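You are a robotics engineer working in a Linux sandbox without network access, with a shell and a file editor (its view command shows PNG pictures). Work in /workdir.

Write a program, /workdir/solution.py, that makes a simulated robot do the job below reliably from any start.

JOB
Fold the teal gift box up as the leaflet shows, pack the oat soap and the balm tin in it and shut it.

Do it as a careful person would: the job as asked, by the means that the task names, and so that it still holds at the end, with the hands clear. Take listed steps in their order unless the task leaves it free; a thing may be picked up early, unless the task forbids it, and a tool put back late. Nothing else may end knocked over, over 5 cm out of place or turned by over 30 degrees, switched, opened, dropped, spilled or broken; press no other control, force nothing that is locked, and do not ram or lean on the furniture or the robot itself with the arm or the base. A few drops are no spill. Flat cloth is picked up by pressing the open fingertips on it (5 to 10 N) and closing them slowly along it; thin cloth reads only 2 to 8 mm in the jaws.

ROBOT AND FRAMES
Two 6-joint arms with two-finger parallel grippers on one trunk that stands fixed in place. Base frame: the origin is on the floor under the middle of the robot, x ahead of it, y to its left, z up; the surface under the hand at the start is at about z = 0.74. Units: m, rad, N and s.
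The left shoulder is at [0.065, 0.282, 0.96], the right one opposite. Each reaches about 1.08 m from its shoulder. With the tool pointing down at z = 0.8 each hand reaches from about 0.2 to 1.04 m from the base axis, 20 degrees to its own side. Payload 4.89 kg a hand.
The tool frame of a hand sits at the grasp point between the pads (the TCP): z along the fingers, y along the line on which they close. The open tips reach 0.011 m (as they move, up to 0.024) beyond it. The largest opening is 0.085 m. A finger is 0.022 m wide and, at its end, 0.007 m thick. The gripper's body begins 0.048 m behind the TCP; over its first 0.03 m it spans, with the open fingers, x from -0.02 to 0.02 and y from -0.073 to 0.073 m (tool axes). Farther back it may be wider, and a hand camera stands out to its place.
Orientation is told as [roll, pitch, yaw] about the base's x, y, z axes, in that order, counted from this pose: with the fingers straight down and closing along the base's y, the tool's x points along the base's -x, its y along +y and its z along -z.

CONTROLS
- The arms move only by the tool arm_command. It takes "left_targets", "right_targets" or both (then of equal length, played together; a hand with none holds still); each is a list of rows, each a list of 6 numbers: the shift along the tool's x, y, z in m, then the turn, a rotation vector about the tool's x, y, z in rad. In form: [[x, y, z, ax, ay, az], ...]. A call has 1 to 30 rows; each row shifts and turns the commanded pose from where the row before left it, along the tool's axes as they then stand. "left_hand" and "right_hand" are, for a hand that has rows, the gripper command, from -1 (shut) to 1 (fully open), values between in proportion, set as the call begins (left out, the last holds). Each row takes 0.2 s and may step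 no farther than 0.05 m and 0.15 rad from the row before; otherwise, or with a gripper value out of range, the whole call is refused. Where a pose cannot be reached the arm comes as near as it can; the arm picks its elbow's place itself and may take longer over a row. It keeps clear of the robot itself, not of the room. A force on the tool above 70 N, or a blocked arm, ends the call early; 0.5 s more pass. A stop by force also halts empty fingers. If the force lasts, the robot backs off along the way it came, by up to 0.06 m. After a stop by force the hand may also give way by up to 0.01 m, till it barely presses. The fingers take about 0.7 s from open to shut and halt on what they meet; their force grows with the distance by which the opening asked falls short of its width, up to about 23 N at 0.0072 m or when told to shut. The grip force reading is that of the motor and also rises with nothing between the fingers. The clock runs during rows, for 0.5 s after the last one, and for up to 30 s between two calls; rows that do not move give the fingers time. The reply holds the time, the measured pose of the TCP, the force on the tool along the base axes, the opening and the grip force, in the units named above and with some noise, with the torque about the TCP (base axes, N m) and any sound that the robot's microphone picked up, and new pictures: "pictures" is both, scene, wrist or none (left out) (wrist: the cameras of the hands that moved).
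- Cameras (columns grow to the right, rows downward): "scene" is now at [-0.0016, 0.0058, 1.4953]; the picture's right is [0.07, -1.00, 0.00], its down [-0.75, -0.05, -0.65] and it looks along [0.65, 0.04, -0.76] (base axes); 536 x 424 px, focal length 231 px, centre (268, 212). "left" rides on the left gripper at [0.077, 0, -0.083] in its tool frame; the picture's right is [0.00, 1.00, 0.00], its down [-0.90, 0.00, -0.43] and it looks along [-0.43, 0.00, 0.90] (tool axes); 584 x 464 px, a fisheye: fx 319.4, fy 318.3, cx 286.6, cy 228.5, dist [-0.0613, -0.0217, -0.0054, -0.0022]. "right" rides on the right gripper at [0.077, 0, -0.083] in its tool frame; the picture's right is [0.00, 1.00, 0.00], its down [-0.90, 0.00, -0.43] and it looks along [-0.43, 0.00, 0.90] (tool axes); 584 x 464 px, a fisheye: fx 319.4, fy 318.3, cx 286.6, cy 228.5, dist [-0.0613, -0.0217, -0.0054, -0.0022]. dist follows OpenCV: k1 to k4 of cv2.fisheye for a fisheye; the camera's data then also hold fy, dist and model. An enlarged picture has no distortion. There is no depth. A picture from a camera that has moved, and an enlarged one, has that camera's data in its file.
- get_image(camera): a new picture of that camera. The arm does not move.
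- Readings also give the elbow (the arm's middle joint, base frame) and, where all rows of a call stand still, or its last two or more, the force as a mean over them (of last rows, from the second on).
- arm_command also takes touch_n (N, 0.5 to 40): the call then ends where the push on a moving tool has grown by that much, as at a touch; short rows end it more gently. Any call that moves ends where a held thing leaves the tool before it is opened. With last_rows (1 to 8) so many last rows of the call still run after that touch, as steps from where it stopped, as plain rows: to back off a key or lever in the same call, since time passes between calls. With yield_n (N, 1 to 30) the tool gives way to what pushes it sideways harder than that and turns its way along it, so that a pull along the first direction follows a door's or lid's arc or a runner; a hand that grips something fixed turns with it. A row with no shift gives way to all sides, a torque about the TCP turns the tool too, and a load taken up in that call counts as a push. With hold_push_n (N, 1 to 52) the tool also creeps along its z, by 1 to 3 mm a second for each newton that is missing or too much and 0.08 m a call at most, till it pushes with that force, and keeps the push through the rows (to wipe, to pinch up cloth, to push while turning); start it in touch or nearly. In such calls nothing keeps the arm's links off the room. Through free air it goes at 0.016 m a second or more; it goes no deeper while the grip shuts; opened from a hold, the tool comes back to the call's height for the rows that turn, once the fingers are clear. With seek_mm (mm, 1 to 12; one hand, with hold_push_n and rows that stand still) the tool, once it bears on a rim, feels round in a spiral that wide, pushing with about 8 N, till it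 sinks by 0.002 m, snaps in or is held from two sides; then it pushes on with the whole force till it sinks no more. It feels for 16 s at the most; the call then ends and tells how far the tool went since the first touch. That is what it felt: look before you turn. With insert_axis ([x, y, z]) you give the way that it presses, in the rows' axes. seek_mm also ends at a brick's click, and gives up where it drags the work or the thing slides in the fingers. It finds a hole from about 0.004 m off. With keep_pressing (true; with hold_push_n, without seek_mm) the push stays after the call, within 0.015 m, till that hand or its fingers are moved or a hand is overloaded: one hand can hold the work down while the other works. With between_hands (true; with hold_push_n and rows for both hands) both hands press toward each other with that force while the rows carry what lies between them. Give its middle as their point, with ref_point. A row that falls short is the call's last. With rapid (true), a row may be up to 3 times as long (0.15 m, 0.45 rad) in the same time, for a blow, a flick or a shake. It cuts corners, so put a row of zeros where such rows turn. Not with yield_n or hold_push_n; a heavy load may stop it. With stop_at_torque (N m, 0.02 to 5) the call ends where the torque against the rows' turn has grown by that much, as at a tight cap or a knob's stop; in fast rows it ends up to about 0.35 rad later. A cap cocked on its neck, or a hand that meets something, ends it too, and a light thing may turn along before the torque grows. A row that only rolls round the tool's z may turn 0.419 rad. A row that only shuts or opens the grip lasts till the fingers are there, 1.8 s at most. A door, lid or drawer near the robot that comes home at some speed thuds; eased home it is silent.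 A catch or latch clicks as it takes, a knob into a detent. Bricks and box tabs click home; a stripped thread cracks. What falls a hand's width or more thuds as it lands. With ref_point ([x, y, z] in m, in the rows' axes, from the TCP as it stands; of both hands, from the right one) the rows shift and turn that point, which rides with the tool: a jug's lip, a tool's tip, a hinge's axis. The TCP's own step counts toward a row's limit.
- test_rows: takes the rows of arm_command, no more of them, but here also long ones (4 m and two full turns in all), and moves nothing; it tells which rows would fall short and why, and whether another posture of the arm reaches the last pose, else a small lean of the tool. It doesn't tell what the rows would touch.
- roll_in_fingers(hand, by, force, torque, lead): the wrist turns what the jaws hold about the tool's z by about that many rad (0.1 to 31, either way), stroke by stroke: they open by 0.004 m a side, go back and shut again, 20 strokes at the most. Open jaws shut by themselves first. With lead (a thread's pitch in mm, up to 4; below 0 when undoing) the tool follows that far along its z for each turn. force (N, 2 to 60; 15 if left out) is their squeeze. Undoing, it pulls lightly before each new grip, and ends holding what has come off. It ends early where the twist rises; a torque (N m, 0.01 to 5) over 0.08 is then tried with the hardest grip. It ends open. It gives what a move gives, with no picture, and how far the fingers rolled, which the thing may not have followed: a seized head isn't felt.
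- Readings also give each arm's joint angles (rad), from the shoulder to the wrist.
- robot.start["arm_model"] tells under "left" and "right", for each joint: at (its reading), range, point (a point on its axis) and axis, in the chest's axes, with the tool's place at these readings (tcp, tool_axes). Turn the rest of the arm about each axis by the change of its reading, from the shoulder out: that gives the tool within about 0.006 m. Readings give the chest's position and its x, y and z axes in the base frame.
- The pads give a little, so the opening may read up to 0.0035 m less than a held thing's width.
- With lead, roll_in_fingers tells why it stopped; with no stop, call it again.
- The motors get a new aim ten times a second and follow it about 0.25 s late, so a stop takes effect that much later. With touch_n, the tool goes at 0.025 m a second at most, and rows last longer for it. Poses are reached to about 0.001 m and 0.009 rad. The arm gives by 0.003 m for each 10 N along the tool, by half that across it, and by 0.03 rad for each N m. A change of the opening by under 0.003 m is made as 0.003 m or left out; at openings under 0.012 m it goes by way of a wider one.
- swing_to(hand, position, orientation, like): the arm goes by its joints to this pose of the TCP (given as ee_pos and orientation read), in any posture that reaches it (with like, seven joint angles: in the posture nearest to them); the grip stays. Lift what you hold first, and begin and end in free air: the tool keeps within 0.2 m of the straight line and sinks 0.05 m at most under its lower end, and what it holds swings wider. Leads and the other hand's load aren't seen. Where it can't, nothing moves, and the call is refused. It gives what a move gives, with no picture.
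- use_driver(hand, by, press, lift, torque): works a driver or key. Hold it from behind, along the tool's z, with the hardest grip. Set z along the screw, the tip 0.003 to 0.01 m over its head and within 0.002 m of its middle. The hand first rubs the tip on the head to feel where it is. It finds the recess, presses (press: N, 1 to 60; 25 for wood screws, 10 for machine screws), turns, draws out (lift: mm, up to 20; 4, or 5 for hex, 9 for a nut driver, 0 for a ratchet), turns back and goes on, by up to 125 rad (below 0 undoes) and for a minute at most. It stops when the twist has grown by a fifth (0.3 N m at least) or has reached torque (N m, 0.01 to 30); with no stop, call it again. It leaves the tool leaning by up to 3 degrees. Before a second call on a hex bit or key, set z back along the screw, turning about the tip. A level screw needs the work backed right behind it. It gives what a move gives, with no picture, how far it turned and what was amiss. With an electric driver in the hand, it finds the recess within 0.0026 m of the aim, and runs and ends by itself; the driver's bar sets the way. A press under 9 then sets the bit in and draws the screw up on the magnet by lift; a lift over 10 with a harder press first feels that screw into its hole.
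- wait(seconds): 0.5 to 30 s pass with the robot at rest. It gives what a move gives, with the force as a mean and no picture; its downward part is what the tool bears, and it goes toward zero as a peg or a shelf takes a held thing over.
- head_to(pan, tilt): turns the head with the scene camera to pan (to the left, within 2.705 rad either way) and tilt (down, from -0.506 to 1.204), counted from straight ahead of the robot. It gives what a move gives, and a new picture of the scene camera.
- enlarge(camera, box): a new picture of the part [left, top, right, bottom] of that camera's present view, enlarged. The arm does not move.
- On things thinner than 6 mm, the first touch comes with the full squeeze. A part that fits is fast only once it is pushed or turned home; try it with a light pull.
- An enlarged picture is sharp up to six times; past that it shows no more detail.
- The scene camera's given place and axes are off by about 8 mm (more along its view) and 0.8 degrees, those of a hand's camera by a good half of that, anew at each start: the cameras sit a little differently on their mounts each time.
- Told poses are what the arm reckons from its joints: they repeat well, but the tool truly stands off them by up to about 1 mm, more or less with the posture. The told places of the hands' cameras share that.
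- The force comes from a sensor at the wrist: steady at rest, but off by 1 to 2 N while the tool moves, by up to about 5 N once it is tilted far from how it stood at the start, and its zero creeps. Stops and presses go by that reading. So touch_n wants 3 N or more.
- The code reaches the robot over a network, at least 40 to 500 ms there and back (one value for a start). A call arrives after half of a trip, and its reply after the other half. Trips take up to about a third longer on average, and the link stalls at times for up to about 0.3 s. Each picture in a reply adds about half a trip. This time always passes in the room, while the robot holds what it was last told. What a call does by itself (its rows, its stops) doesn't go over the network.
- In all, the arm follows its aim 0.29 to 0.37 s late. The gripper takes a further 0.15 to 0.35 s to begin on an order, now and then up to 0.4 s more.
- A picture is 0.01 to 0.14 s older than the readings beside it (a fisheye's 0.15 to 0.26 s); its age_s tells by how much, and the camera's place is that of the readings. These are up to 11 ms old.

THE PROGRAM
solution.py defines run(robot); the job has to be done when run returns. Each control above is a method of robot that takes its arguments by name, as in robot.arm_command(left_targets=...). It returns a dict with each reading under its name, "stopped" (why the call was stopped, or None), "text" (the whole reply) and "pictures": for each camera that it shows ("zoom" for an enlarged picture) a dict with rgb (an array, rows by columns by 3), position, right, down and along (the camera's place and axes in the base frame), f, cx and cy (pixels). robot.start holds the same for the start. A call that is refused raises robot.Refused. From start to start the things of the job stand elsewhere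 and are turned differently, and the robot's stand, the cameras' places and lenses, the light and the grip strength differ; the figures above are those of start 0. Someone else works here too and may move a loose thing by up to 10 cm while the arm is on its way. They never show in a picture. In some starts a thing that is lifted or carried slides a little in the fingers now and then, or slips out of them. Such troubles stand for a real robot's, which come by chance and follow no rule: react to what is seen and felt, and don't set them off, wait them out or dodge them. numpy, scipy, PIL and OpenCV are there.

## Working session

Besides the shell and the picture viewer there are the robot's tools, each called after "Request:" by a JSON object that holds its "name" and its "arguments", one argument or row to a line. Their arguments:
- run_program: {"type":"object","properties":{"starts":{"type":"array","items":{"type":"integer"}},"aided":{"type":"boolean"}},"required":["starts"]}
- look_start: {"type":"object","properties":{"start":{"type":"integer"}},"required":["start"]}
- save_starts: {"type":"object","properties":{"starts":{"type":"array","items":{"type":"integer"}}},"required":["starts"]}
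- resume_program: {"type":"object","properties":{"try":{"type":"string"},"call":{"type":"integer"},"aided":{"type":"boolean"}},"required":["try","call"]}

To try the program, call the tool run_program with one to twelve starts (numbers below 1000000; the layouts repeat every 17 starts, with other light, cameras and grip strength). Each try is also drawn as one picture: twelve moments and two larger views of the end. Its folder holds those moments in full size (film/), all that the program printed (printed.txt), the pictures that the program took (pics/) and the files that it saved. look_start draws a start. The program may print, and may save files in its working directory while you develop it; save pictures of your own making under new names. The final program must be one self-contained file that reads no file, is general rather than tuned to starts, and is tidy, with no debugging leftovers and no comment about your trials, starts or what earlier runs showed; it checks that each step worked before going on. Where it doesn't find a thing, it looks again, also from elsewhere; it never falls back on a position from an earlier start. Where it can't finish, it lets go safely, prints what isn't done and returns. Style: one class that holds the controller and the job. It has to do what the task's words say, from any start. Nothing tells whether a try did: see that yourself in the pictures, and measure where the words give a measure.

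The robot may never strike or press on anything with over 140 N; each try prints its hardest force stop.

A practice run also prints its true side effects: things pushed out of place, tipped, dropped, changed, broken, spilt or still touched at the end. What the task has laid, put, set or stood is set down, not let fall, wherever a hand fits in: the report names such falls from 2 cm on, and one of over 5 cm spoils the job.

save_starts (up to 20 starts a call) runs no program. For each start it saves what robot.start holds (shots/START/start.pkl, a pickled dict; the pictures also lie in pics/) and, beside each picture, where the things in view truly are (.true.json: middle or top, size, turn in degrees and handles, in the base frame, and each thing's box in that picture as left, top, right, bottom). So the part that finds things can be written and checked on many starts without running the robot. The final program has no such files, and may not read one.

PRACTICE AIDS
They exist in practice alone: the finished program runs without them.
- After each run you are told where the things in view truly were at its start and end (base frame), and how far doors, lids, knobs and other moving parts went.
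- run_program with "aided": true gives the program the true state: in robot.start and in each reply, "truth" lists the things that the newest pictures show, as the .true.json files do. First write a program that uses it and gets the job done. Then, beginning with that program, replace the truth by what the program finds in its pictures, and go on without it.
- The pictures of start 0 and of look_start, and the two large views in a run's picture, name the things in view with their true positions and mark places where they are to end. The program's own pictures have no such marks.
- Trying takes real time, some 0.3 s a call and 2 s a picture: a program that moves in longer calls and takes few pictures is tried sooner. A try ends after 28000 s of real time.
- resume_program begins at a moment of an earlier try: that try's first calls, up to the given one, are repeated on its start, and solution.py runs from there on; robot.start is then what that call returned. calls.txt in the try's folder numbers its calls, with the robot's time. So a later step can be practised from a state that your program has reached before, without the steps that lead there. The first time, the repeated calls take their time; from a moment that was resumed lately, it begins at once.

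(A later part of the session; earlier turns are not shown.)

Request:
{"name": "run_program", "arguments": {
  "starts": [5],
  "aided": true
}}

```text
start 5: the program ran to its end; ended at 86 s after 73 calls; force stops 0; side effects: none; picture: runs/044_start5/film.png
truly, at the start (base frame, m): teal gift box middle [0.708, 0.06, 0.741], turned -96.0 degrees; oat soap middle [0.799, 0.409, 0.749], turned -53.0 degrees; teal gift box inside top [0.712, 0.06, 0.743], turned -96.0 degrees; balm tin middle [0.663, -0.238, 0.749], turned -10.0 degrees; teal gift box left inner wall middle [0.728, 0.253, 0.741], turned to 0.0 degrees (shut 90.0, open 0.0); teal gift box right inner wall middle [0.688, -0.133, 0.741], turned to 0.0 degrees (shut 90.0, open 0.0); teal gift box right front ear middle [0.613, -0.044, 0.741], turned to -0.0 degrees (shut 90.0, open 0.0); teal gift box right wall top middle [0.692, -0.099, 0.741], turned to 0.0 degrees (shut 90.0, open 0.0); teal gift box left wall top middle [0.724, 0.219, 0.741], turned to 0.0 degrees (shut 90.0, open 0.0); teal gift box left front ear middle [0.636, 0.182, 0.741], turned to -0.0 degrees (shut 90.0, open 0.0); teal gift box right outer wall middle [0.695, -0.064, 0.741], turned to -0.0 degrees (shut 90.0, open 0.0); teal gift box left outer wall middle [0.721, 0.184, 0.741], turned to -0.0 degrees (shut 90.0, open 0.0); teal gift box left back ear middle [0.803, 0.165, 0.741], turned to 0.0 degrees (shut 90.0, open 0.0); teal gift box front wall middle [0.623, 0.069, 0.741], turned to 0.0 degrees (shut 90.0, open 0.0); teal gift box right back ear middle [0.78, -0.062, 0.741], turned to 0.0 degrees (shut 90.0, open 0.0)
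truly, at the end (base frame, m): teal gift box middle [0.714, 0.012, 0.742], turned -95.0 degrees; oat soap middle [0.799, 0.409, 0.749], turned -53.0 degrees; teal gift box inside top [0.718, 0.012, 0.743], turned -95.0 degrees; balm tin middle [0.658, -0.301, 0.749], turned -15.0 degrees; teal gift box back wall middle [0.799, 0.005, 0.742], turned to 0.0 degrees (shut 90.0, open 0.0); teal gift box left back ear middle [0.807, 0.118, 0.742], turned to 0.1 degrees (shut 90.0, open 0.0); teal gift box left outer wall middle [0.724, 0.137, 0.742], turned to 0.0 degrees (shut 90.0, open 0.0); teal gift box left wall top middle [0.727, 0.171, 0.742], turned to -0.0 degrees (shut 90.0, open 0.0); teal gift box front wall middle [0.629, 0.019, 0.742], turned to 0.0 degrees (shut 90.0, open 0.0); teal gift box left front ear middle [0.64, 0.132, 0.742], turned to 0.0 degrees (shut 90.0, open 0.0); teal gift box lid middle [0.883, -0.002, 0.742], turned to -0.0 degrees (shut 90.0, open 0.0); teal gift box left lid wing middle [0.892, 0.102, 0.742], turned to 0.0 degrees (shut 90.0, open 0.0); teal gift box left inner wall middle [0.73, 0.205, 0.742], turned to 0.0 degrees (shut 90.0, open 0.0); teal gift box right back ear middle [0.788, -0.108, 0.742], turned to 0.1 degrees (shut 90.0, open 0.0); teal gift box right outer wall middle [0.703, -0.113, 0.742], turned to 0.0 degrees (shut 90.0, open 0.0); teal gift box right front ear middle [0.62, -0.094, 0.742], turned to 0.2 degrees (shut 90.0, open 0.0)
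truly, parts that move: teal gift box left inner wall turns from 90 (shut) to 0 (open) degrees: 0 at the start, 0 to 0 on the way, 0 at the end; teal gift box right inner wall turns from 90 (shut) to 0 (open) degrees: 0 at the start, 0 to 0 on the way, -0 at the end; teal gift box right front ear turns from 90 (shut) to 0 (open) degrees: -0 at the start, -0 to 0.2 on the way, 0.2 at the end; teal gift box right wall top turns from 90 (shut) to 0 (open) degrees: 0 at the start, 0 to 0 on the way, 0 at the end; teal gift box left wall top turns from 90 (shut) to 0 (open) degrees: 0 at the start, 0 to 0 on the way, -0 at the end; teal gift box left front ear turns from 90 (shut) to 0 (open) degrees: -0 at the start, -0 to -0 on the way, 0 at the end; teal gift box right outer wall turns from 90 (shut) to 0 (open) degrees: -0 at the start, -0 to -0 on the way, 0 at the end; teal gift box left outer wall turns from 90 (shut) to 0 (open) degrees: -0 at the start, -0 to -0 on the way, 0 at the end
shut 3.5/14 (-2,-1,6) (0,2,5) (48.2,1.0,1.4) t0 
shut 1.5/14 (-0,-0,3) (-0,-1,2) (-18.2,1.5,-0.3) t0 
shut 8/14 (-5,-3,16) (1,7,12) (61.1,1.2,0.6) t0 
shut 3.5/40 (-2,-1,7) (1,-3,7) (-35.3,2.4,-0.0) t0 
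shut 3.5/4 (-2,-1,7) (-0,3,5) (57.0,2.3,0.6) t0 
open85 5/14 (-4,-1,10) (-0,-3,10) (-57.2,1.3,-0.6) t0 
open40 3.5/14 (-2,-1,7) (-2,2,8) (39.1,-0.1,0.9) t0 
leanY (-2,-1,6) (-1,-3,8) (-59.3,3.5,-1.8) t0 
leanX (-2,0,6) (-0,2,6) (47.3,-0.7,1.2) t0 
open85 2/14 (-1,-0,4) (-1,-2,6) (-35.2,1.5,-0.9) t0
```

```bash
cd /workdir; ls dev runs | head -120
```

```text
dev:
dry.py
e1.py
e10.py
e11.py
e12.py
e13.py
e14.py
e15.py
e16.py
e17.py
e18.py
e19.py
e2.py
e20.py
e21.py
e22.py
e23.py
e24.py
e25.py
e3.py
e4.py
e5.py
e6.py
e7.py
e8.py
e9.py
ed.py
geo.py
job.py
job_old.py
lay.py
lib.py
m1.py
m2.py
main.py
mk.py
mk.sh
o2.py
o3.py
o4.py
opt.py
sh.py
t1.py
t2.py
t3.py
t4.py
vis.py
wrap.py
x1.txt

runs:
002_start0
003_start13
004_start13
005_start13
006_start13
007_start13
008_start13
009_start13
010_start13
011_start13
012_start13
013_start13
014_start13
015_start13
016_start13
017_start13
018_start13
019_start13
020_start13
021_start13
022_start13
023_start13
024_start13
025_start13
026_start13
027_start13
028_start13
029_start0
029_start15
029_start30
029_start5
030_start13
031_start13
032_start13
033_start13
034_start13
035_start13
036_start13
037_start13
038_start13
039_start13
040_start13
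041_start13
042_start13
043_start16
043_start4
044_start5
```

```bash
cd /workdir/dev; sed -n 1,420p main.py
```

```text
"""Folds the teal gift box, packs the oat soap and the balm tin in it and shuts it.

Lengths are in mm and angles in degrees. A place is (x, y, yaw) on the table, in the base frame.
The box frame has X to the right, Y toward the lid and Z up from the table; the table frame
has its origin on the near edge. Hand poses are written for the right hand and mirrored for the left.
"""
import cv2
import numpy as np
from scipy.optimize import least_squares
from scipy.spatial.transform import Rotation

X, Y, Z = np.eye(3)
RIGHT, LEFT = 1, -1
HAND = {RIGHT: 'right', LEFT: 'left'}
DOWN = np.diag([-1.0, 1.0, -1.0])
CARD = 3.0
BALANCE = np.array([0.0, 53.0, 0.0])  # the flat blank's centre, in the box frame
BLANK_RADIUS = 245
WORK_DEPTH = 75  # from the table's edge to the middle of the box while it is folded
EAR_FOLDED = 68
SOAP, TIN = 'oat soap', 'balm tin'
ITEM_WIDTH = {SOAP: 46, TIN: 48}
ITEM_HEIGHT = 19
SOAP_LENGTH, LABEL_LENGTH = 74, 33


class Trouble(Exception):
    """A move went wrong; the step may be tried again."""


class Unfinished(Exception):
    """The job cannot go on."""


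def vec(*values):
    return np.array(values, float)


def cos_sin(angle):
    return np.cos(np.radians(angle)), np.sin(np.radians(angle))


def turn(axis, angle):
    return Rotation.from_rotvec(np.radians(angle) * axis).as_matrix()


def wrap(angle, period=360):
    return (angle + period / 2) % period - period / 2


def within(place, inner):
    """The place that `inner` names in the frame of `place`."""
    return place + turn(Z, place[2]) @ inner


def relative(place, other):
    """`other` as seen from the frame of `place`."""
    x, y, yaw = turn(Z, -place[2]) @ (other - place)
    return vec(x, y, wrap(yaw))


def gap_to_path(point, corners):
    gaps = []
    for a, b in zip(corners, corners[1:]):
        share = np.clip((point - a) @ (b - a) / ((b - a) @ (b - a) + 1e-9), 0, 1)
        gaps.append(np.linalg.norm(point - a - share * (b - a)))
    return min(gaps)


# The blank

def box_panels():
    """name: (parent, a point on its crease, the crease's axis, its outline), all in the flat blank."""
    def whole(half):
        return half + [(-x, y) for x, y in half[::-1]]

    panels = {
        'base': (None, (0, 0), X, whole([(93, -54), (93, 54)])),
        'front wall': ('base', (0, -54), -X, whole([(90, -116.7), (90, -54)])),
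        'back wall': ('base', (0, 54), X, whole([(90, 54), (90, 117)])),
        'lid': ('back wall', (0, 117), X, whole([(82, 117), (82, 221.5)])),
        'flap': ('lid', (0, 221.5), X, whole([(77.6, 221.5), (77.6, 260), (71, 275), (60, 279)])),
    }
    ear = [(90, 57), (135, 57), (139.3, 61), (139.3, 99.5), (114.5, 113.2), (90, 114.5)]
    wing = [(82, 120), (97, 123.5), (112, 133), (127, 150), (136, 169), (136, 197), (82, 216)]
    for side, hand in HAND.items():
        for name, parent, outline in (
                ('front ear', 'front wall', [(x, -y) for x, y in ear[::-1]]),
                ('back ear', 'back wall', ear),
                ('outer wall', 'base', [(93.3, -55.3), (156.3, -55.3), (156.3, 55.3), (93.3, 55.3)]),
                ('wall top', f'{hand} outer wall', [(156.3, -51.2), (163, -51.2), (163, 51.2), (156.3, 51.2)]),
                ('inner wall', f'{hand} wall top', [(163, -51), (224, -48.2), (224, 48.2), (163, 51)]),
                ('wing', 'lid', wing)):
            corners = [(side * x, y) for x, y in outline[::side]]
            panels[f'{hand} {name}'] = (parent, (side * outline[0][0], 0), -side * Y, corners)
    return panels


PANELS = box_panels()


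def panel_borders():
    """For each panel the lines (nx, ny, d) of its borders: a point is inside where all nx x + ny y < d."""
    lines = np.zeros((len(PANELS), 8, 3))
    lines[..., 2] = 1
    for index, (*_, outline) in enumerate(PANELS.values()):
        corners = np.array(outline, float)
        sides = np.roll(corners, -1, 0) - corners
        normals = sides[:, ::-1] * (1, -1) / np.linalg.norm(sides, axis=1, keepdims=True)
        lines[index, :len(corners)] = np.c_[normals, (normals * corners).sum(1)]
    return lines


BORDERS = panel_borders()


def outline_samples():
    """Points along all borders: their panel, place, outward normal, and crease (-1 on a cut edge)."""
    samples = []
    for index, (*_, outline) in enumerate(PANELS.values()):
        corners = np.array(outline, float)
        for a, b, line in zip(corners, np.roll(corners, -1, 0), BORDERS[index]):
            count = int(np.linalg.norm(b - a) / 4)
            for share in (np.arange(count) + .5) / max(count, 1):
                point = a + share * (b - a)
                beyond = (BORDERS[..., :2] @ (point + line[:2]) < BORDERS[..., 2]).all(1)
                crease = max(index, beyond.argmax()) if beyond.any() else -1
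                samples.append((index, (*point, 0), (*line[:2], 0), crease))
    return [np.array(column) for column in zip(*samples)]


SAMPLE_PANEL, SAMPLE_POINT, SAMPLE_OUT, SAMPLE_CREASE = outline_samples()


def panel_frames(folds):
    """Rotations and shifts that take each panel from the flat blank to the box frame."""
    frames = {None: (np.eye(3), Z * CARD / 2)}
    for name, (parent, point, axis, _) in PANELS.items():
        rotation, shift = frames[parent]
        if folds[name]:
            fold, pivot = turn(axis, folds[name]), vec(*point, 0)
            rotation, shift = rotation @ fold, shift + rotation @ (pivot - fold @ pivot)
        frames[name] = rotation, shift
    return [np.array(column) for column in zip(*(frames[name] for name in PANELS))]


# Hand poses: each is (place of the TCP, tool axes)

def tool(camera, lean=0, toward=0):
    """Fingers down with the camera at this bearing, then the wrist leant toward another bearing."""
    c, s = cos_sin(toward)
    return turn(vec(-s, c, 0), lean) @ turn(Z, camera - 180) @ DOWN


def tip_reach(width):
    """How far the fingertips stand beyond the TCP at this opening."""
    return np.sqrt(57 ** 2 - (width / 2 - 5.5) ** 2) - 32.7


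def at_tip(point, axes, width=0):
    return vec(*point) - axes[:, 2] * tip_reach(width), axes


def at_pad(point, axes, width, out, depth=0):
    """The pad of the finger that lies toward `out` is at the point, `depth` behind its tip."""
    finger = np.sign(axes[:, 1] @ out)
    return vec(*point) - axes @ vec(0, finger * width / 2, tip_reach(width) - depth), axes


def touching(point, axes, normal, lowest=None):
    """The shut fingertips rest with their foremost corner on a face; `lowest` is their least height."""
    corners = np.array([(a * x, b * y, z) for x, y, z in ((11, 7, 0), (7.5, 13, -7))
                        for a in (1, -1) for b in (1, -1)]) @ axes.T
    heights = corners @ normal
    weights = np.exp((heights.min() - heights) / 1.5)
    contact = weights @ corners / weights.sum()
    tip = vec(*point) - contact + normal * (contact @ normal - heights.min())
    if lowest is not None:
        tip[2] = lowest - corners[:, 2].min()
    return at_tip(tip, axes)


def shifted(pose, x=0, y=0, z=0):
    return pose[0] + (x, y, z), pose[1]


def drawn_back(pose, distance):
    return pose[0] - pose[1][:, 2] * distance, pose[1]


def mirrored(pose):
    return pose[0] * (-1, 1, 1), np.diag([-1.0, 1, 1]) @ pose[1] @ np.diag([1.0, -1, 1])


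def on_wall(x, y, out, radius, angle):
    """A point on the outer face of a wall that is creased at (x, y) and lay flat toward `out`."""
    c, s = cos_sin(angle)
    return vec(x, y, CARD / 2) + radius * (c * out + s * Z) + CARD / 2 * (s * out - c * Z)


def flap_crease(x, lid):
    c, s = cos_sin(lid)
    return vec(x, 54 - 104.5 * s, 64.5 + 104.5 * c)


class GiftBoxJob:
    def __init__(self, robot):
        self.robot = robot
        self.reading = robot.start
        self.aim = {side: self.measured(side) for side in HAND}
        self.scene = robot.start['pictures']['scene']
        self.camera_error = {name: np.zeros(6) for name in ('scene', 'left', 'right')}
        self.clicks = 0
        self.height = 740.0
        self.table = vec(450, 0, -90)
        self.box = None
        self.folds = dict.fromkeys(PANELS, 0.0)
        self.items = {}
        self.parked = set()
        self.pinching = None
        self.carrying = None

    # Moving

    def call(self, control, **arguments):
        reply = getattr(self.robot, control)(**arguments)
        if 'left_ee_pos' in reply:
            self.reading = reply
        self.clicks += str(reply.get('heard', '')).count('click')
        return reply

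    def wait(self, seconds):
        self.call('wait', seconds=seconds)

    def measured(self, side):
        axes = Rotation.from_euler('xyz', self.reading[f'{HAND[side]}_orientation']).as_matrix() @ DOWN
        return vec(*self.reading[f'{HAND[side]}_ee_pos']) * 1000, axes

    def opening(self, side):
        return self.reading[f'{HAND[side]}_grip_width'] * 1000

    def to_base(self, side, pose, frame):
        point, axes = pose if side == RIGHT else mirrored(pose)
        yaw = turn(Z, frame[2])
        return vec(*frame[:2], self.height) + yaw @ point, yaw @ axes

    def to_frame(self, side, pose, frame):
        yaw = turn(Z, -frame[2])
        pose = yaw @ (pose[0] - vec(*frame[:2], self.height)), yaw @ pose[1]
        return pose if side == RIGHT else mirrored(pose)

    def go(self, side, poses, width=None, step=40, spin=7.5, **options):
        """Drives a hand through base-frame poses; returns whether a touch ended the move."""
        hand = HAND[side]
        self.parked.discard(side)
        if width is not None:
            options[f'{hand}_hand'] = width / 42.5 - 1
        stations = [self.aim[side]]
        for goal, goal_axes in poses:
            point, axes = stations[-1]
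            twist = Rotation.from_matrix(axes.T @ goal_axes).as_rotvec()
            count = int(max(np.linalg.norm(goal - point) / step, np.degrees(np.linalg.norm(twist)) / spin) - 1e-6) + 1
            stations += [(point + (goal - point) * share, axes @ Rotation.from_rotvec(twist * share).as_matrix())
                         for share in np.arange(1, count + 1) / count]
        for first in range(0, len(stations) - 1, 30):
            stretch = stations[first:first + 31]
            options[f'{hand}_targets'] = [
                np.r_[axes.T @ (goal - point) / 1000, Rotation.from_matrix(axes.T @ goal_axes).as_rotvec()].tolist()
                for (point, axes), (goal, goal_axes) in zip(stretch, stretch[1:])]
            stopped = self.call('arm_command', **options)['stopped']
            self.aim[side] = stretch[-1]
            if stopped or np.linalg.norm(self.measured(side)[0] - stretch[-1][0]) > 16:
                self.aim[side] = self.measured(side)
                if stopped and 'touch_n' in options:
                    return True
                raise Trouble(f'the {hand} hand fell short: {stopped or "out of reach"}')
        return False

    def move(self, side, *poses, frame=None, **options):
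        """Drives a hand through poses given in the box frame, or in another one."""
        frame = self.box if frame is None else frame
        return self.go(side, [self.to_base(side, pose, frame) for pose in poses], **options)

    def here(self, side):
        return self.to_frame(side, self.aim[side], self.box)

    def grip(self, side, width):
        self.go(side, [self.aim[side]] * 4, width=width)

    def park(self, side, *by_way_of, width=None):
        """Takes a hand to its rest beside the work, out of the scene camera's way."""
        if side not in self.parked:
            rest = self.to_base(side, (vec(310, 30, 200), tool(-60)), self.table)
            self.go(side, [self.to_base(side, pose, self.box) for pose in by_way_of] + [rest], width=width)
            self.parked.add(side)

    def withdraw(self):
        """Sets down what is carried, lets go, and takes both hands clear."""
        for side in sorted(set(HAND) - self.parked, key=lambda side: side == self.pinching):
            self.aim[side] = self.measured(side)
            if side == self.carrying:
                self.go(side, [shifted(self.aim[side], z=self.height + 18 - self.aim[side][0][2])], touch_n=4)
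            self.grip(side, min(self.opening(side) + 12, 85))
            clear = drawn_back(self.aim[side], 70)
            self.go(side, [clear, shifted(clear, z=max(0, self.height + 200 - clear[0][2]))], step=20)
            self.park(side)
        self.pinching = self.carrying = None

    # Seeing

    def picture(self, camera, reply):
        shot = dict(reply['pictures'].get('zoom') or reply['pictures'][camera], camera=camera)
        shot['eye'] = vec(*shot['position']) * 1000
        shot['axes'] = np.array([shot['right'], shot['down'], shot['along']], float).T
        red, green, blue = cv2.split(cv2.GaussianBlur(shot['rgb'].astype(np.float32), (0, 0), .7))
        total = red + green + blue + 30
        teal = (np.minimum(green, blue) - red) / total
        warmth = (red - blue) / total
        dark = total < .3 * np.percentile(total, 75)
        shot['edges'] = cv2.merge([teal, red, np.log(green + 6)])
        shot['box'] = (teal > .12).astype(np.float32) - (warmth > .07)
        shot[SOAP] = np.where(dark | (teal > .02), 0, warmth - np.median(warmth[warmth > .05])).astype(np.float32)
        shot[TIN] = np.maximum((np.minimum(red, blue) - green + (blue - green) / 4) / total, 0)
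        return shot

    def hand_view(self, side):
        self.wait(.5)
        return self.picture(HAND[side], self.call('get_image', camera=HAND[side]))

    def scene_view(self, points):
        """An enlarged scene picture that just holds the given points."""
        lens = dict(self.scene, camera='scene', eye=vec(*self.scene['position']) * 1000,
                    axes=np.array([self.scene[axis] for axis in ('right', 'down', 'along')], float).T)
        pixels = self.project(lens, points)
        size = vec(*self.scene['rgb'].shape[1::-1])
        half = size * min(max(np.ptp(pixels, axis=0) / size), .98) / 2
        centre = np.clip((pixels.min(0) + pixels.max(0)) / 2, half, size - half)
        window = np.r_[centre - half, centre + half].round().astype(int).tolist()
        return self.picture('scene', self.call('enlarge', camera='scene', box=window))

    def project(self, shot, points):
        error = self.camera_error[shot['camera']]
        local = ((points - shot['eye']) @ shot['axes'] - error[:3]) @ turn(error[3:], 1)
        if shot.get('model') == 'fisheye':
            radius = np.hypot(local[..., 0], local[..., 1]) + 1e-9
            angle = np.arctan2(radius, local[..., 2])
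            scale = angle * np.polyval([*shot['dist'][::-1], 1], np.minimum(angle, 1.2) ** 2) / radius
        else:
            scale = 1 / np.maximum(local[..., 2], 1)
        return local[..., :2] * scale[..., None] * (shot['f'], shot.get('fy', shot['f'])) + (shot['cx'], shot['cy'])

    def best_match(self, shot, layer, level, centre, reach, cell, yaws, draw):
        """Slides a drawn pattern over the picture, seen from above at a level; returns (score, place).

        draw(place) lists (value, corners) of convex solids, the later ones drawn over the earlier.
        """
        def cells(corners):
            """Where the corners appear on the level plane, in cells from the centre."""
            rays = corners - shot['eye']
            seen = shot['eye'] + rays * (self.height + level - shot['eye'][2]) / np.minimum(rays[:, 2:], -1)
            return (seen[:, :2] - centre) / cell

        drawings = [[(value, cells(corners)) for value, corners in draw(vec(*centre, yaw))] for yaw in yaws]
        half = int(max(np.abs(corners).max() for drawing in drawings for _, corners in drawing)) + 4
        slack = int(reach / cell)
        offsets = np.arange(-half - slack, half + slack + 1) * cell
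        xs, ys = np.meshgrid(centre[0] + offsets, centre[1] + offsets)
        pixels = self.project(shot, np.dstack([xs, ys, np.full(xs.shape, self.height + level)]))
        view = cv2.remap(shot[layer], pixels.astype(np.float32), None, cv2.INTER_LINEAR)
        best = -np.inf, None
        for yaw, drawing in zip(yaws, drawings):
            pattern = np.zeros((2 * half + 1,) * 2, np.float32)
            for value, corners in drawing:
                cv2.fillConvexPoly(pattern, cv2.convexHull(np.int32((corners + half) * 16)), value, shift=4)
            if layer == 'box':
                scores = cv2.matchTemplate(view, pattern, cv2.TM_CCORR) / pattern.sum()
            else:
                padded = cv2.blur(view * view, pattern.shape)[half:-half, half:-half] * pattern.size
                scores = cv2.matchTemplate(view, pattern, cv2.TM_CCORR) / np.sqrt(
                    (pattern ** 2).sum() * np.maximum(padded, .25 * (pattern ** 2).sum()))
            _, score, _, cell_found = cv2.minMaxLoc(scores)
            if score > best[0]:
                best = score, vec(*(centre + (vec(*cell_found) - slack) * cell), yaw)
        return best

    def placed(self, place, points):
        return points @ turn(Z, place[2]).T + (*place[:2], self.height)

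    def panel_corners(self, place):
        return [self.placed(place, np.c_[outline, np.zeros(len(outline))] @ rotation.T + shift)
                for (*_, outline), rotation, shift in zip(PANELS.values(), *panel_frames(self.folds))]

    def search_box(self, shot, centre, reach, yaws):
        """The place where the box's silhouette covers most teal, and the share that it covers."""
        return self.best_match(shot, 'box', CARD, centre, reach, 4, yaws,
                               lambda place: [(1, corners) for corners in self.panel_corners(place)])

    def outline(self, shot, samples):
        """Where these samples lie, on the face toward the camera; also their panels' axes."""
        rotations, shifts = panel_frames(self.folds)
        axes = (turn(Z, self.box[2]) @ rotations)[SAMPLE_PANEL[samples]]
        points = np.einsum('nij,nj->ni', axes, SAMPLE_POINT[samples])
        points += self.placed(self.box, shifts)[SAMPLE_PANEL[samples]]
        facing = np.sign(((shot['eye'] - points) * axes[:, :, 2]).sum(1, keepdims=True))
        return points + axes[:, :, 2] * facing * CARD / 2, axes

    def visible_samples(self, shot):
        """The samples on cut edges and folded creases that no other panel hides."""
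        angles = vec(*self.folds.values())
        samples = np.flatnonzero((SAMPLE_CREASE < 0) | (angles[SAMPLE_CREASE] > 25))
        rotations, shifts = panel_frames(self.folds)
        origin, yaw = self.placed(self.box, 0 * Z), turn(Z, self.box[2])
        points = ((self.outline(shot, samples)[0] - origin) @ yaw - shifts[:, None]) @ rotations
        rays = ((shot['eye'] - origin) @ yaw - shifts[:, None]) @ rotations - points
        rays /= np.linalg.norm(rays, axis=2, keepdims=True)
        distance = -points[..., 2] / (rays[..., 2] + 1e-9)
        hits = (points + rays * distance[..., None])[..., :2]
        inside = (hits @ BORDERS[..., :2].transpose(0, 2, 1) < BORDERS[:, None, :, 2] + 1).all(2)
        return samples[~(inside & (distance > 4)).any(0)]
```

```bash
cd /workdir/dev; sed -n 420,800p main.py
```

```text
    def find_edges(self, shot, reach):
        """Seeks the end of the teal across the outline; returns samples, pixels, normals and offsets."""
        samples = self.visible_samples(shot)
        points, axes = self.outline(shot, samples)
        out = np.einsum('nij,nj->ni', axes, SAMPLE_OUT[samples])
        pixels = self.project(shot, points)
        normals = (self.project(shot, points + np.cross(axes[:, :, 2], out)) - pixels)[:, ::-1] * (1, -1)
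        normals *= np.sign((normals * (self.project(shot, points + out) - pixels)).sum(1, keepdims=True))
        normals /= np.linalg.norm(normals, axis=1, keepdims=True) + 1e-9
        steps = np.arange(-reach - 2, reach + 2.1, .5)
        grid = pixels[:, None] + steps[:, None] * normals[:, None]
        teal, red, shade = cv2.split(cv2.remap(shot['edges'], grid.astype(np.float32), None, cv2.INTER_LINEAR))
        rise = (red[:, 6:-2] - red[:, 2:-6]) / 20
        change = np.abs(shade[:, 6:-2] - shade[:, 2:-6]) / .15
        lasting = np.abs(shade[:, 8:] - shade[:, :-8]) > .25
        strength = np.where(teal[:, 7:-1] < .07, rise, change * lasting * (teal[:, 8:] > .1)) * (teal[:, :-8] > .1)
        peaks = (strength > 1) & (strength >= np.roll(strength, 1, 1)) & (strength >= np.roll(strength, -1, 1))
        peaks[:, [0, -1]] = False
        distances = np.where(peaks, np.abs(steps[4:-4]), np.inf)
        offsets = np.where(peaks.any(1), steps[4:-4][distances.argmin(1)], np.nan)
        return samples, pixels + offsets[:, None] * normals, normals, offsets

    def agreement(self, shot, reach=3):
        """How much of the modelled outline the picture bears out, less how much it does not."""
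        offsets = self.find_edges(shot, reach)[3]
        return np.nansum(1 - np.abs(offsets) / reach) - .3 * len(offsets)

    def adjust(self, shots, reaches, cameras=()):
        """Fits the box's place, its folded creases and the named cameras' errors to the pictures."""
        creases = [name for name, angle in self.folds.items() if angle]
        spread = np.r_[[30] * 3, [6] * len(creases), [6, 6, 6, .6, .6, .6] * len(cameras)]
        state = np.concatenate([self.box, [self.folds[name] for name in creases],
                                *(self.camera_error[name] for name in cameras)])
        expected = np.r_[state[:3 + len(creases)], np.zeros(6 * len(cameras))]

        def adopt(values):
            self.box = values[:3].copy()
            self.folds.update(zip(creases, values[3:]))
            self.camera_error.update(zip(cameras, values[3 + len(creases):].reshape(-1, 6)))

        def misfit(values):
            adopt(values)
            gaps = [((self.project(shot, self.outline(shot, samples)[0]) - pixels) * normals).sum(1)
                    for shot, (samples, pixels, normals) in zip(shots, matches)]
            return np.concatenate([np.tanh(np.concatenate(gaps) / softness) * softness, (values - expected) / spread])

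        for reach in reaches:
            softness = reach / 2.5
            matches = []
            for shot in shots:
                *found, offsets = self.find_edges(shot, reach)
                matches.append([column[np.isfinite(offsets)] for column in found])
            state = least_squares(misfit, state, x_scale=spread, ftol=1e-3, max_nfev=8).x
            adopt(state)

    def scan(self, shot, crease):
        """Sets a crease to the angle that the picture bears out best."""
        def agreement_at(angle):
            self.folds[crease] = angle
            return self.agreement(shot, 6)

        best = max(np.arange(0, 112, 2.0), key=agreement_at)
        self.folds[crease] = best if best > 8 else 0.0

    def box_view(self):
        points = np.vstack(self.panel_corners(self.box))
        return self.scene_view(np.vstack([points + 35 * way for way in (X, -X, Y, -Y)]))

    def survey(self, *creases):
        """Measures the box's place and folds; the named creases may be far from what is expected."""
        expected = dict(self.folds)
        for reach, swing in ((40, 12), (200, 45), (400, 180)):
            shot = self.box_view() if reach < 100 else self.table_view()
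            cover, place = self.search_box(shot, self.box[:2], reach, self.box[2] + np.arange(-swing, swing + 1, 3))
            starts = [self.box, place]
            if reach > 100:
                self.box = place
                shot = self.box_view()
                starts = [self.search_box(shot, place[:2], 40, place[2] + np.arange(-6, 7, 2))[1]]
            fits = []
            for start in starts:
                self.box, self.folds = start, dict(expected)
                for crease in creases:
                    self.scan(shot, crease)
                self.adjust([shot], (8, 4, 3))
                fits.append((self.agreement(shot), self.box, self.folds))
            agreement, self.box, self.folds = max(fits, key=lambda fit: fit[0])
            if agreement > 20:
                return
            self.folds = dict(expected)
        raise Unfinished('the box is not to be seen')

    def table_view(self):
        return self.scene_view(self.placed(self.table, np.array([(x, y, 0) for x in (-520, 520) for y in (0, 550)])))

    def item_drawing(self, item, place):
        """The item as solids, valued as they show in its colour layer."""
        def block(length, *levels):
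            return self.placed(place, np.array([(x * length / 2, y * ITEM_WIDTH[SOAP] / 2, z)
                                                for x in (1, -1) for y in (1, -1) for z in levels]))

        if item == SOAP:
            return [(.13, block(SOAP_LENGTH, 0, ITEM_HEIGHT)), (-.16, block(LABEL_LENGTH, 0, ITEM_HEIGHT))]
        rim = np.array([(*cos_sin(angle), 0) for angle in range(0, 360, 20)]) * ITEM_WIDTH[TIN] / 2
        return [(.12, self.placed(place, np.vstack([rim, rim + Z * ITEM_HEIGHT])))]

    def spot(self, item, shot, centre, reach):
        """Seeks an item round a point of the table; notes its place and tells whether it was seen."""
        def match(centre, reach, cell, yaws):
            return self.best_match(shot, item, ITEM_HEIGHT, centre, reach, cell, yaws if item == SOAP else [0],
                                   lambda place: self.item_drawing(item, place))

        place = match(centre, reach, 3, np.arange(0, 180, 12))[1]
        score, place = match(place[:2], 12, 1, place[2] + np.arange(-10, 11, 2))
        if score > .6:
            self.items[item] = place
        return score > .6

    def seek(self, item):
        """Looks for an item from the head, then from each hand held over its half of the table."""
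        middle = within(self.table, vec(0, 250, 0))[:2]
        if self.spot(item, self.table_view(), middle, 540):
            return
        for depth in (60, 220):
            for side in HAND:
                self.move(side, (vec(330, depth, 280), tool(-90)), frame=self.table, width=85)
                seen = self.spot(item, self.hand_view(side), within(self.table, vec(side * 300, depth + 50, 0))[:2], 320)
                self.park(side)
                if seen:
                    return
        raise Unfinished(f'the {item} is not to be seen')

    def check_still(self):
        """Makes sure, with a hand about to come down on the box, that it has not been moved."""
        shot = self.box_view()
        covers = [self.search_box(shot, self.box[:2], reach, [self.box[2]])[0] for reach in (4, 120)]
        if covers[1] > covers[0] + .04:
            raise Trouble('the box has moved')

    # Getting ready

    def feel_table(self):
        """Finds the table's near edge and its height with a fingertip of each hand."""
        ahead = vec(0, 0, -90)
        start, touches, heights = 390, [], []
        for side in (LEFT, RIGHT):
            def feel(*points, **options):
                poses = [at_tip((380, depth, level), tool(-90)) for depth, level in points]
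                return self.move(side, *poses, frame=ahead, width=0, **options)

            feel((start, 150), (start, 25))
            while feel((start, -10), touch_n=4):
                feel((start, 25), (start - 50, 25))
                start -= 50
            if not feel((800, -10), touch_n=4):
                raise Unfinished('there is no table ahead')
            touches.append(self.measured(side)[0][:2] + (11, 0))
            depth = touches[-1][0]
            feel((depth - 25, -10), (depth - 25, 20), (depth + 16, 20), (depth + 16, 10))
            feel((depth + 16, -10), touch_n=4)
            heights.append(self.measured(side)[0][2] - tip_reach(0))
            feel((depth + 16, 170))
            start = depth - 70
        across = touches[1] - touches[0]
        self.table = vec(*np.mean(touches, 0), np.degrees(np.arctan2(across[1], across[0])))
        self.height = np.mean(heights)

    def look_round(self):
        self.scene = self.call('head_to', pan=0, tilt=.87)['pictures']['scene']
        shot = self.table_view()
        for item in ITEM_WIDTH:
            self.spot(item, shot, within(self.table, vec(0, 250, 0))[:2], 540)
        self.feel_table()
        for side in HAND:
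            self.park(side)
        self.box = self.search_box(self.table_view(), within(self.table, vec(0, 200, 0))[:2], 400, range(0, 360, 5))[1]
        self.survey()

    def calibrate(self):
        """Fits how the three cameras truly sit, from views of the flat blank."""
        shots = []
        for side in HAND:
            for x, y, camera in ((90, 60, -90), (60, 130, 10)):
                self.move(side, (vec(x, y, 170), tool(camera)), frame=self.table, width=85)
                shots.append(self.hand_view(side))
            self.park(side)
        self.survey()
        as_seen = self.box
        self.box = self.search_box(shots[0], as_seen[:2], 60, as_seen[2] + np.arange(-4, 5))[1]
        self.adjust(shots, (16, 8, 4), ('left', 'right'))
        scene = self.box_view()
        self.camera_error['scene'][:3] += vec(*(self.box - as_seen)[:2], 0) @ scene['axes']
        self.adjust(shots + [scene], (10, 5, 3), tuple(self.camera_error))
        if min(self.agreement(shot) for shot in shots + [scene]) < 0:
            self.camera_error = {name: np.zeros(6) for name in self.camera_error}
            self.box = as_seen
            raise Trouble('the cameras do not agree')

    # The soap and the tin

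    def item_grip(self, item, place, side):
        """The pose, in the table frame, in which a hand holds the item at this place."""
        x, y, yaw = relative(self.table, place)
        camera = wrap(side * yaw + 90, 180) - 90 if item == SOAP else -90
        return at_tip((side * x, y, 7), tool(camera, 15, camera), ITEM_WIDTH[item])

    def holds(self, side, item):
        return abs(self.opening(side) - ITEM_WIDTH[item] + 1) < 3.5

    def take(self, item):
        """Grips an item, having looked at it from close by; returns the hand's side and its pose."""
        for _ in range(6):
            if item not in self.items:
                self.seek(item)
            expected = self.items.pop(item)
            side = RIGHT if relative(self.table, expected)[0] > 0 else LEFT
            self.park(-side)
            self.move(side, shifted(self.item_grip(item, expected, side), z=90), frame=self.table, width=82)
            if not self.spot(item, self.hand_view(side), expected[:2], 130):
                self.park(side)
            elif np.linalg.norm(self.items[item][:2] - expected[:2]) < 25:
                pose = self.item_grip(item, self.items.pop(item), side)
                self.move(side, shifted(pose, z=40), frame=self.table)
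                if not self.move(side, pose, frame=self.table, touch_n=8):
                    self.grip(side, ITEM_WIDTH[item] - 8)
                    if self.holds(side, item):
                        self.carrying = side
                        return side, pose
                self.grip(side, 82)
                self.move(side, shifted(pose, z=90), frame=self.table)
                self.park(side)
        raise Trouble(f'the {item} could not be gripped')

    def blank_route(self):
        """The way of the blank's centre to where it can turn freely, in the table frame."""
        x, y, _ = relative(self.table, within(self.box, BALANCE))
        return [vec(x, y), vec(x, 105), vec(0, 105)]

    def is_aside(self, point):
        return abs(point[0]) > 355 and gap_to_path(point, self.blank_route()) > BLANK_RADIUS + 60

    def set_aside(self, item):
        """Moves an item out of the room that the blank and the hands need."""
        for _ in range(4):
            if item not in self.items:
                self.seek(item)
            if self.is_aside(relative(self.table, self.items[item])[:2]):
                return
            try:
                side, pose = self.take(item)
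                now = pose[0][:2] * (side, 1)
                others = [relative(self.table, place)[:2] for place in self.items.values()]
                spots = [vec(side * x, y) for x in range(380, 501, 20) for y in range(80, 241, 20)]
                spots = [spot for spot in spots if self.is_aside(spot - (side * 20, 0))
                         and all(np.linalg.norm(spot - other) > 130 for other in others)]
                spot = min(spots or [vec(side * 500, 200)], key=lambda spot: np.linalg.norm(spot - now))
                there = shifted(pose, *((spot - now) * (side, 1)))
                self.move(side, shifted(pose, z=9), shifted(there, z=9), frame=self.table, step=20)
                self.move(side, there, frame=self.table, touch_n=4)
                self.grip(side, 75)
                self.carrying = None
                self.move(side, shifted(there, z=90), frame=self.table)
                self.spot(item, self.hand_view(side), within(self.table, vec(*spot, 0))[:2], 130)
                self.park(side)
            except Trouble as trouble:
                self.recover(trouble)
        raise Unfinished(f'the {item} is in the way')

    # Holding and moving the box

    def press_down(self, side, pose, depth, width):
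        """Brings the open fingertips down on the card at this pose and presses by a depth."""
        self.move(side, shifted(pose, z=100), width=width)
        self.check_still()
        self.move(side, shifted(pose, z=8), step=30)
        self.move(side, shifted(pose, z=-depth), step=4)

    def lift_off(self, side):
        pose = self.here(side)
        self.move(side, shifted(pose, z=12), step=6)
        self.park(side, shifted(pose, z=130))

    @staticmethod
    def on_base(x, y, camera=-90, lean=0):
        return at_tip((x, y, CARD + 11 * cos_sin(lean)[1]), tool(camera, lean, camera), 85)

    def slide_box(self, side, pose, route):
        """Drags the box under a hand at this pose; the route lists places of its centre in the table frame."""
        centre, poses = relative(self.table, within(self.box, BALANCE)), []
        for stop in route:
            change = stop - centre
            change[2] = wrap(change[2])
            count = int(max(np.linalg.norm(change[:2]) / 14, abs(change[2]) / 5)) + 1
            for share in np.arange(1, count + 1) / count:
                self.box = within(within(self.table, centre + change * share), -BALANCE)
                poses.append(self.to_base(side, pose, self.box))
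            centre = stop
        self.go(side, poses)

    def is_at(self, goal, gap, twist):
        x, y, yaw = relative(within(self.table, goal), self.box)
        return np.hypot(x, y) < gap and abs(yaw) < twist

    def drag(self, goal, holder=None):
        """Drags the blank to a place in the table frame, turning it where it has room."""
        x, _, yaw = relative(self.table, self.box)
        if holder:
            side, pose = holder, self.on_base(25, 0, lean=15)
        else:
            side = RIGHT if x > 0 else LEFT
            midway = side * (yaw + wrap(goal[2] - yaw) / 2)
            pose = self.on_base(0, 20, min((0, 90, 180, 270), key=lambda camera: abs(wrap(camera + midway + 70))))
        route = [within(goal, BALANCE)]
        if not self.is_at(goal, 70, 10):
            stops = self.blank_route()[1:]
            route = [vec(*stop, yaw) for stop in stops] + [vec(*stops[-1], goal[2])] + route
        self.press_down(side, pose, 5, 85)
        self.slide_box(side, shifted(pose, z=-5), route)
        self.lift_off(side)

    def bring(self, goal, holder=None, gap=8):
        if not self.is_at(goal, gap, 3):
            self.attempt('moving the blank', lambda: self.drag(goal, holder), lambda: self.is_at(goal, gap, 3))

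    @staticmethod
    def on_front_wall(level=0, x=45, height=5.5):
        lean = turn(X, 2)
        return at_tip(vec(x, -54, level) + lean @ Z * height, lean @ tool(0, 15, 0), CARD)

    def pinch_front_wall(self, side, **where):
        """Takes the front wall between the fingers, puts the box at its work place and presses it down."""
        pose = self.on_front_wall(**where)
        self.move(side, shifted(pose, 120, -20, 110), shifted(pose, z=85), width=40)
        self.check_still()
        self.move(side, pose, step=20)
        self.pinching = side
        self.grip(side, 0)
        if not 1 < self.opening(side) < 6:
            raise Trouble('the front wall is not between the fingers')
        goal = vec(0, WORK_DEPTH, 0)
        if not self.is_at(goal, 20, 6):
            self.move(side, shifted(pose, z=3), step=3)
            self.slide_box(side, shifted(pose, z=3), [within(goal, BALANCE)])
        self.move(side, shifted(pose, z=-6), step=3)

    def free_front_wall(self, side):
        pose = shifted(self.here(side), z=6)
        self.move(side, pose)
        self.grip(side, 24)
        self.pinching = None
        self.park(side, shifted(pose, z=85), shifted(pose, 130, -20, 120))

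    # Folding

    def lift_back_wall(self, side):
        """With the lid's wing over the table's edge, lifts it from below so that the back wall's crease gives."""
        def under_wing(angle, lean):
            return at_pad(on_wall(97, 54, Y, 145, angle), turn(Y, 15) @ tool(0, lean, 90), 85, Y)

        self.press_down(-side, self.on_base(35, 0, lean=15), 7, 85)
        arc = [under_wing(*stage) for stage in ((-8, 42), (5, 38), (20, 32), (35, 28), (50, 24), (65, 20), (80, 18), (92, 18))]
        self.move(side, shifted(arc[0], y=70, z=110), shifted(arc[0], y=70, z=-2), width=85)
        self.move(side, *arc, step=20)
        self.wait(3)
        self.move(side, *arc[-2:1:-1], step=30)
        self.park(side, shifted(arc[2], x=75), shifted(arc[2], x=95, z=90))
        self.lift_off(-side)
        self.folds['back wall'] = 46

    def fold_front_wall(self):
        """Lifts the overhanging front wall and presses it far over, so that it springs back to upright."""
        def pushing(point, lean):
            return at_pad(point, tool(0, lean, -90), 14, Y)

        self.press_down(LEFT, self.on_base(30, 28), 8, 85)
        arc = [pushing(on_wall(65, -54, -Y, radius, angle), lean) for angle, radius, lean in (
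            (0, 48, 40), (20, 48, 40), (40, 48, 38), (60, 47, 35), (80, 46, 30), (100, 46, 30), (120, 46, 30),
            (135, 46, 30), (151, 46, 30))]
        self.move(RIGHT, pushing((130, -140, 130), 40), pushing((65, -140, -18), 40), width=0)
        self.move(RIGHT, pushing((65, -102, -18), 40), *arc, step=20)
```

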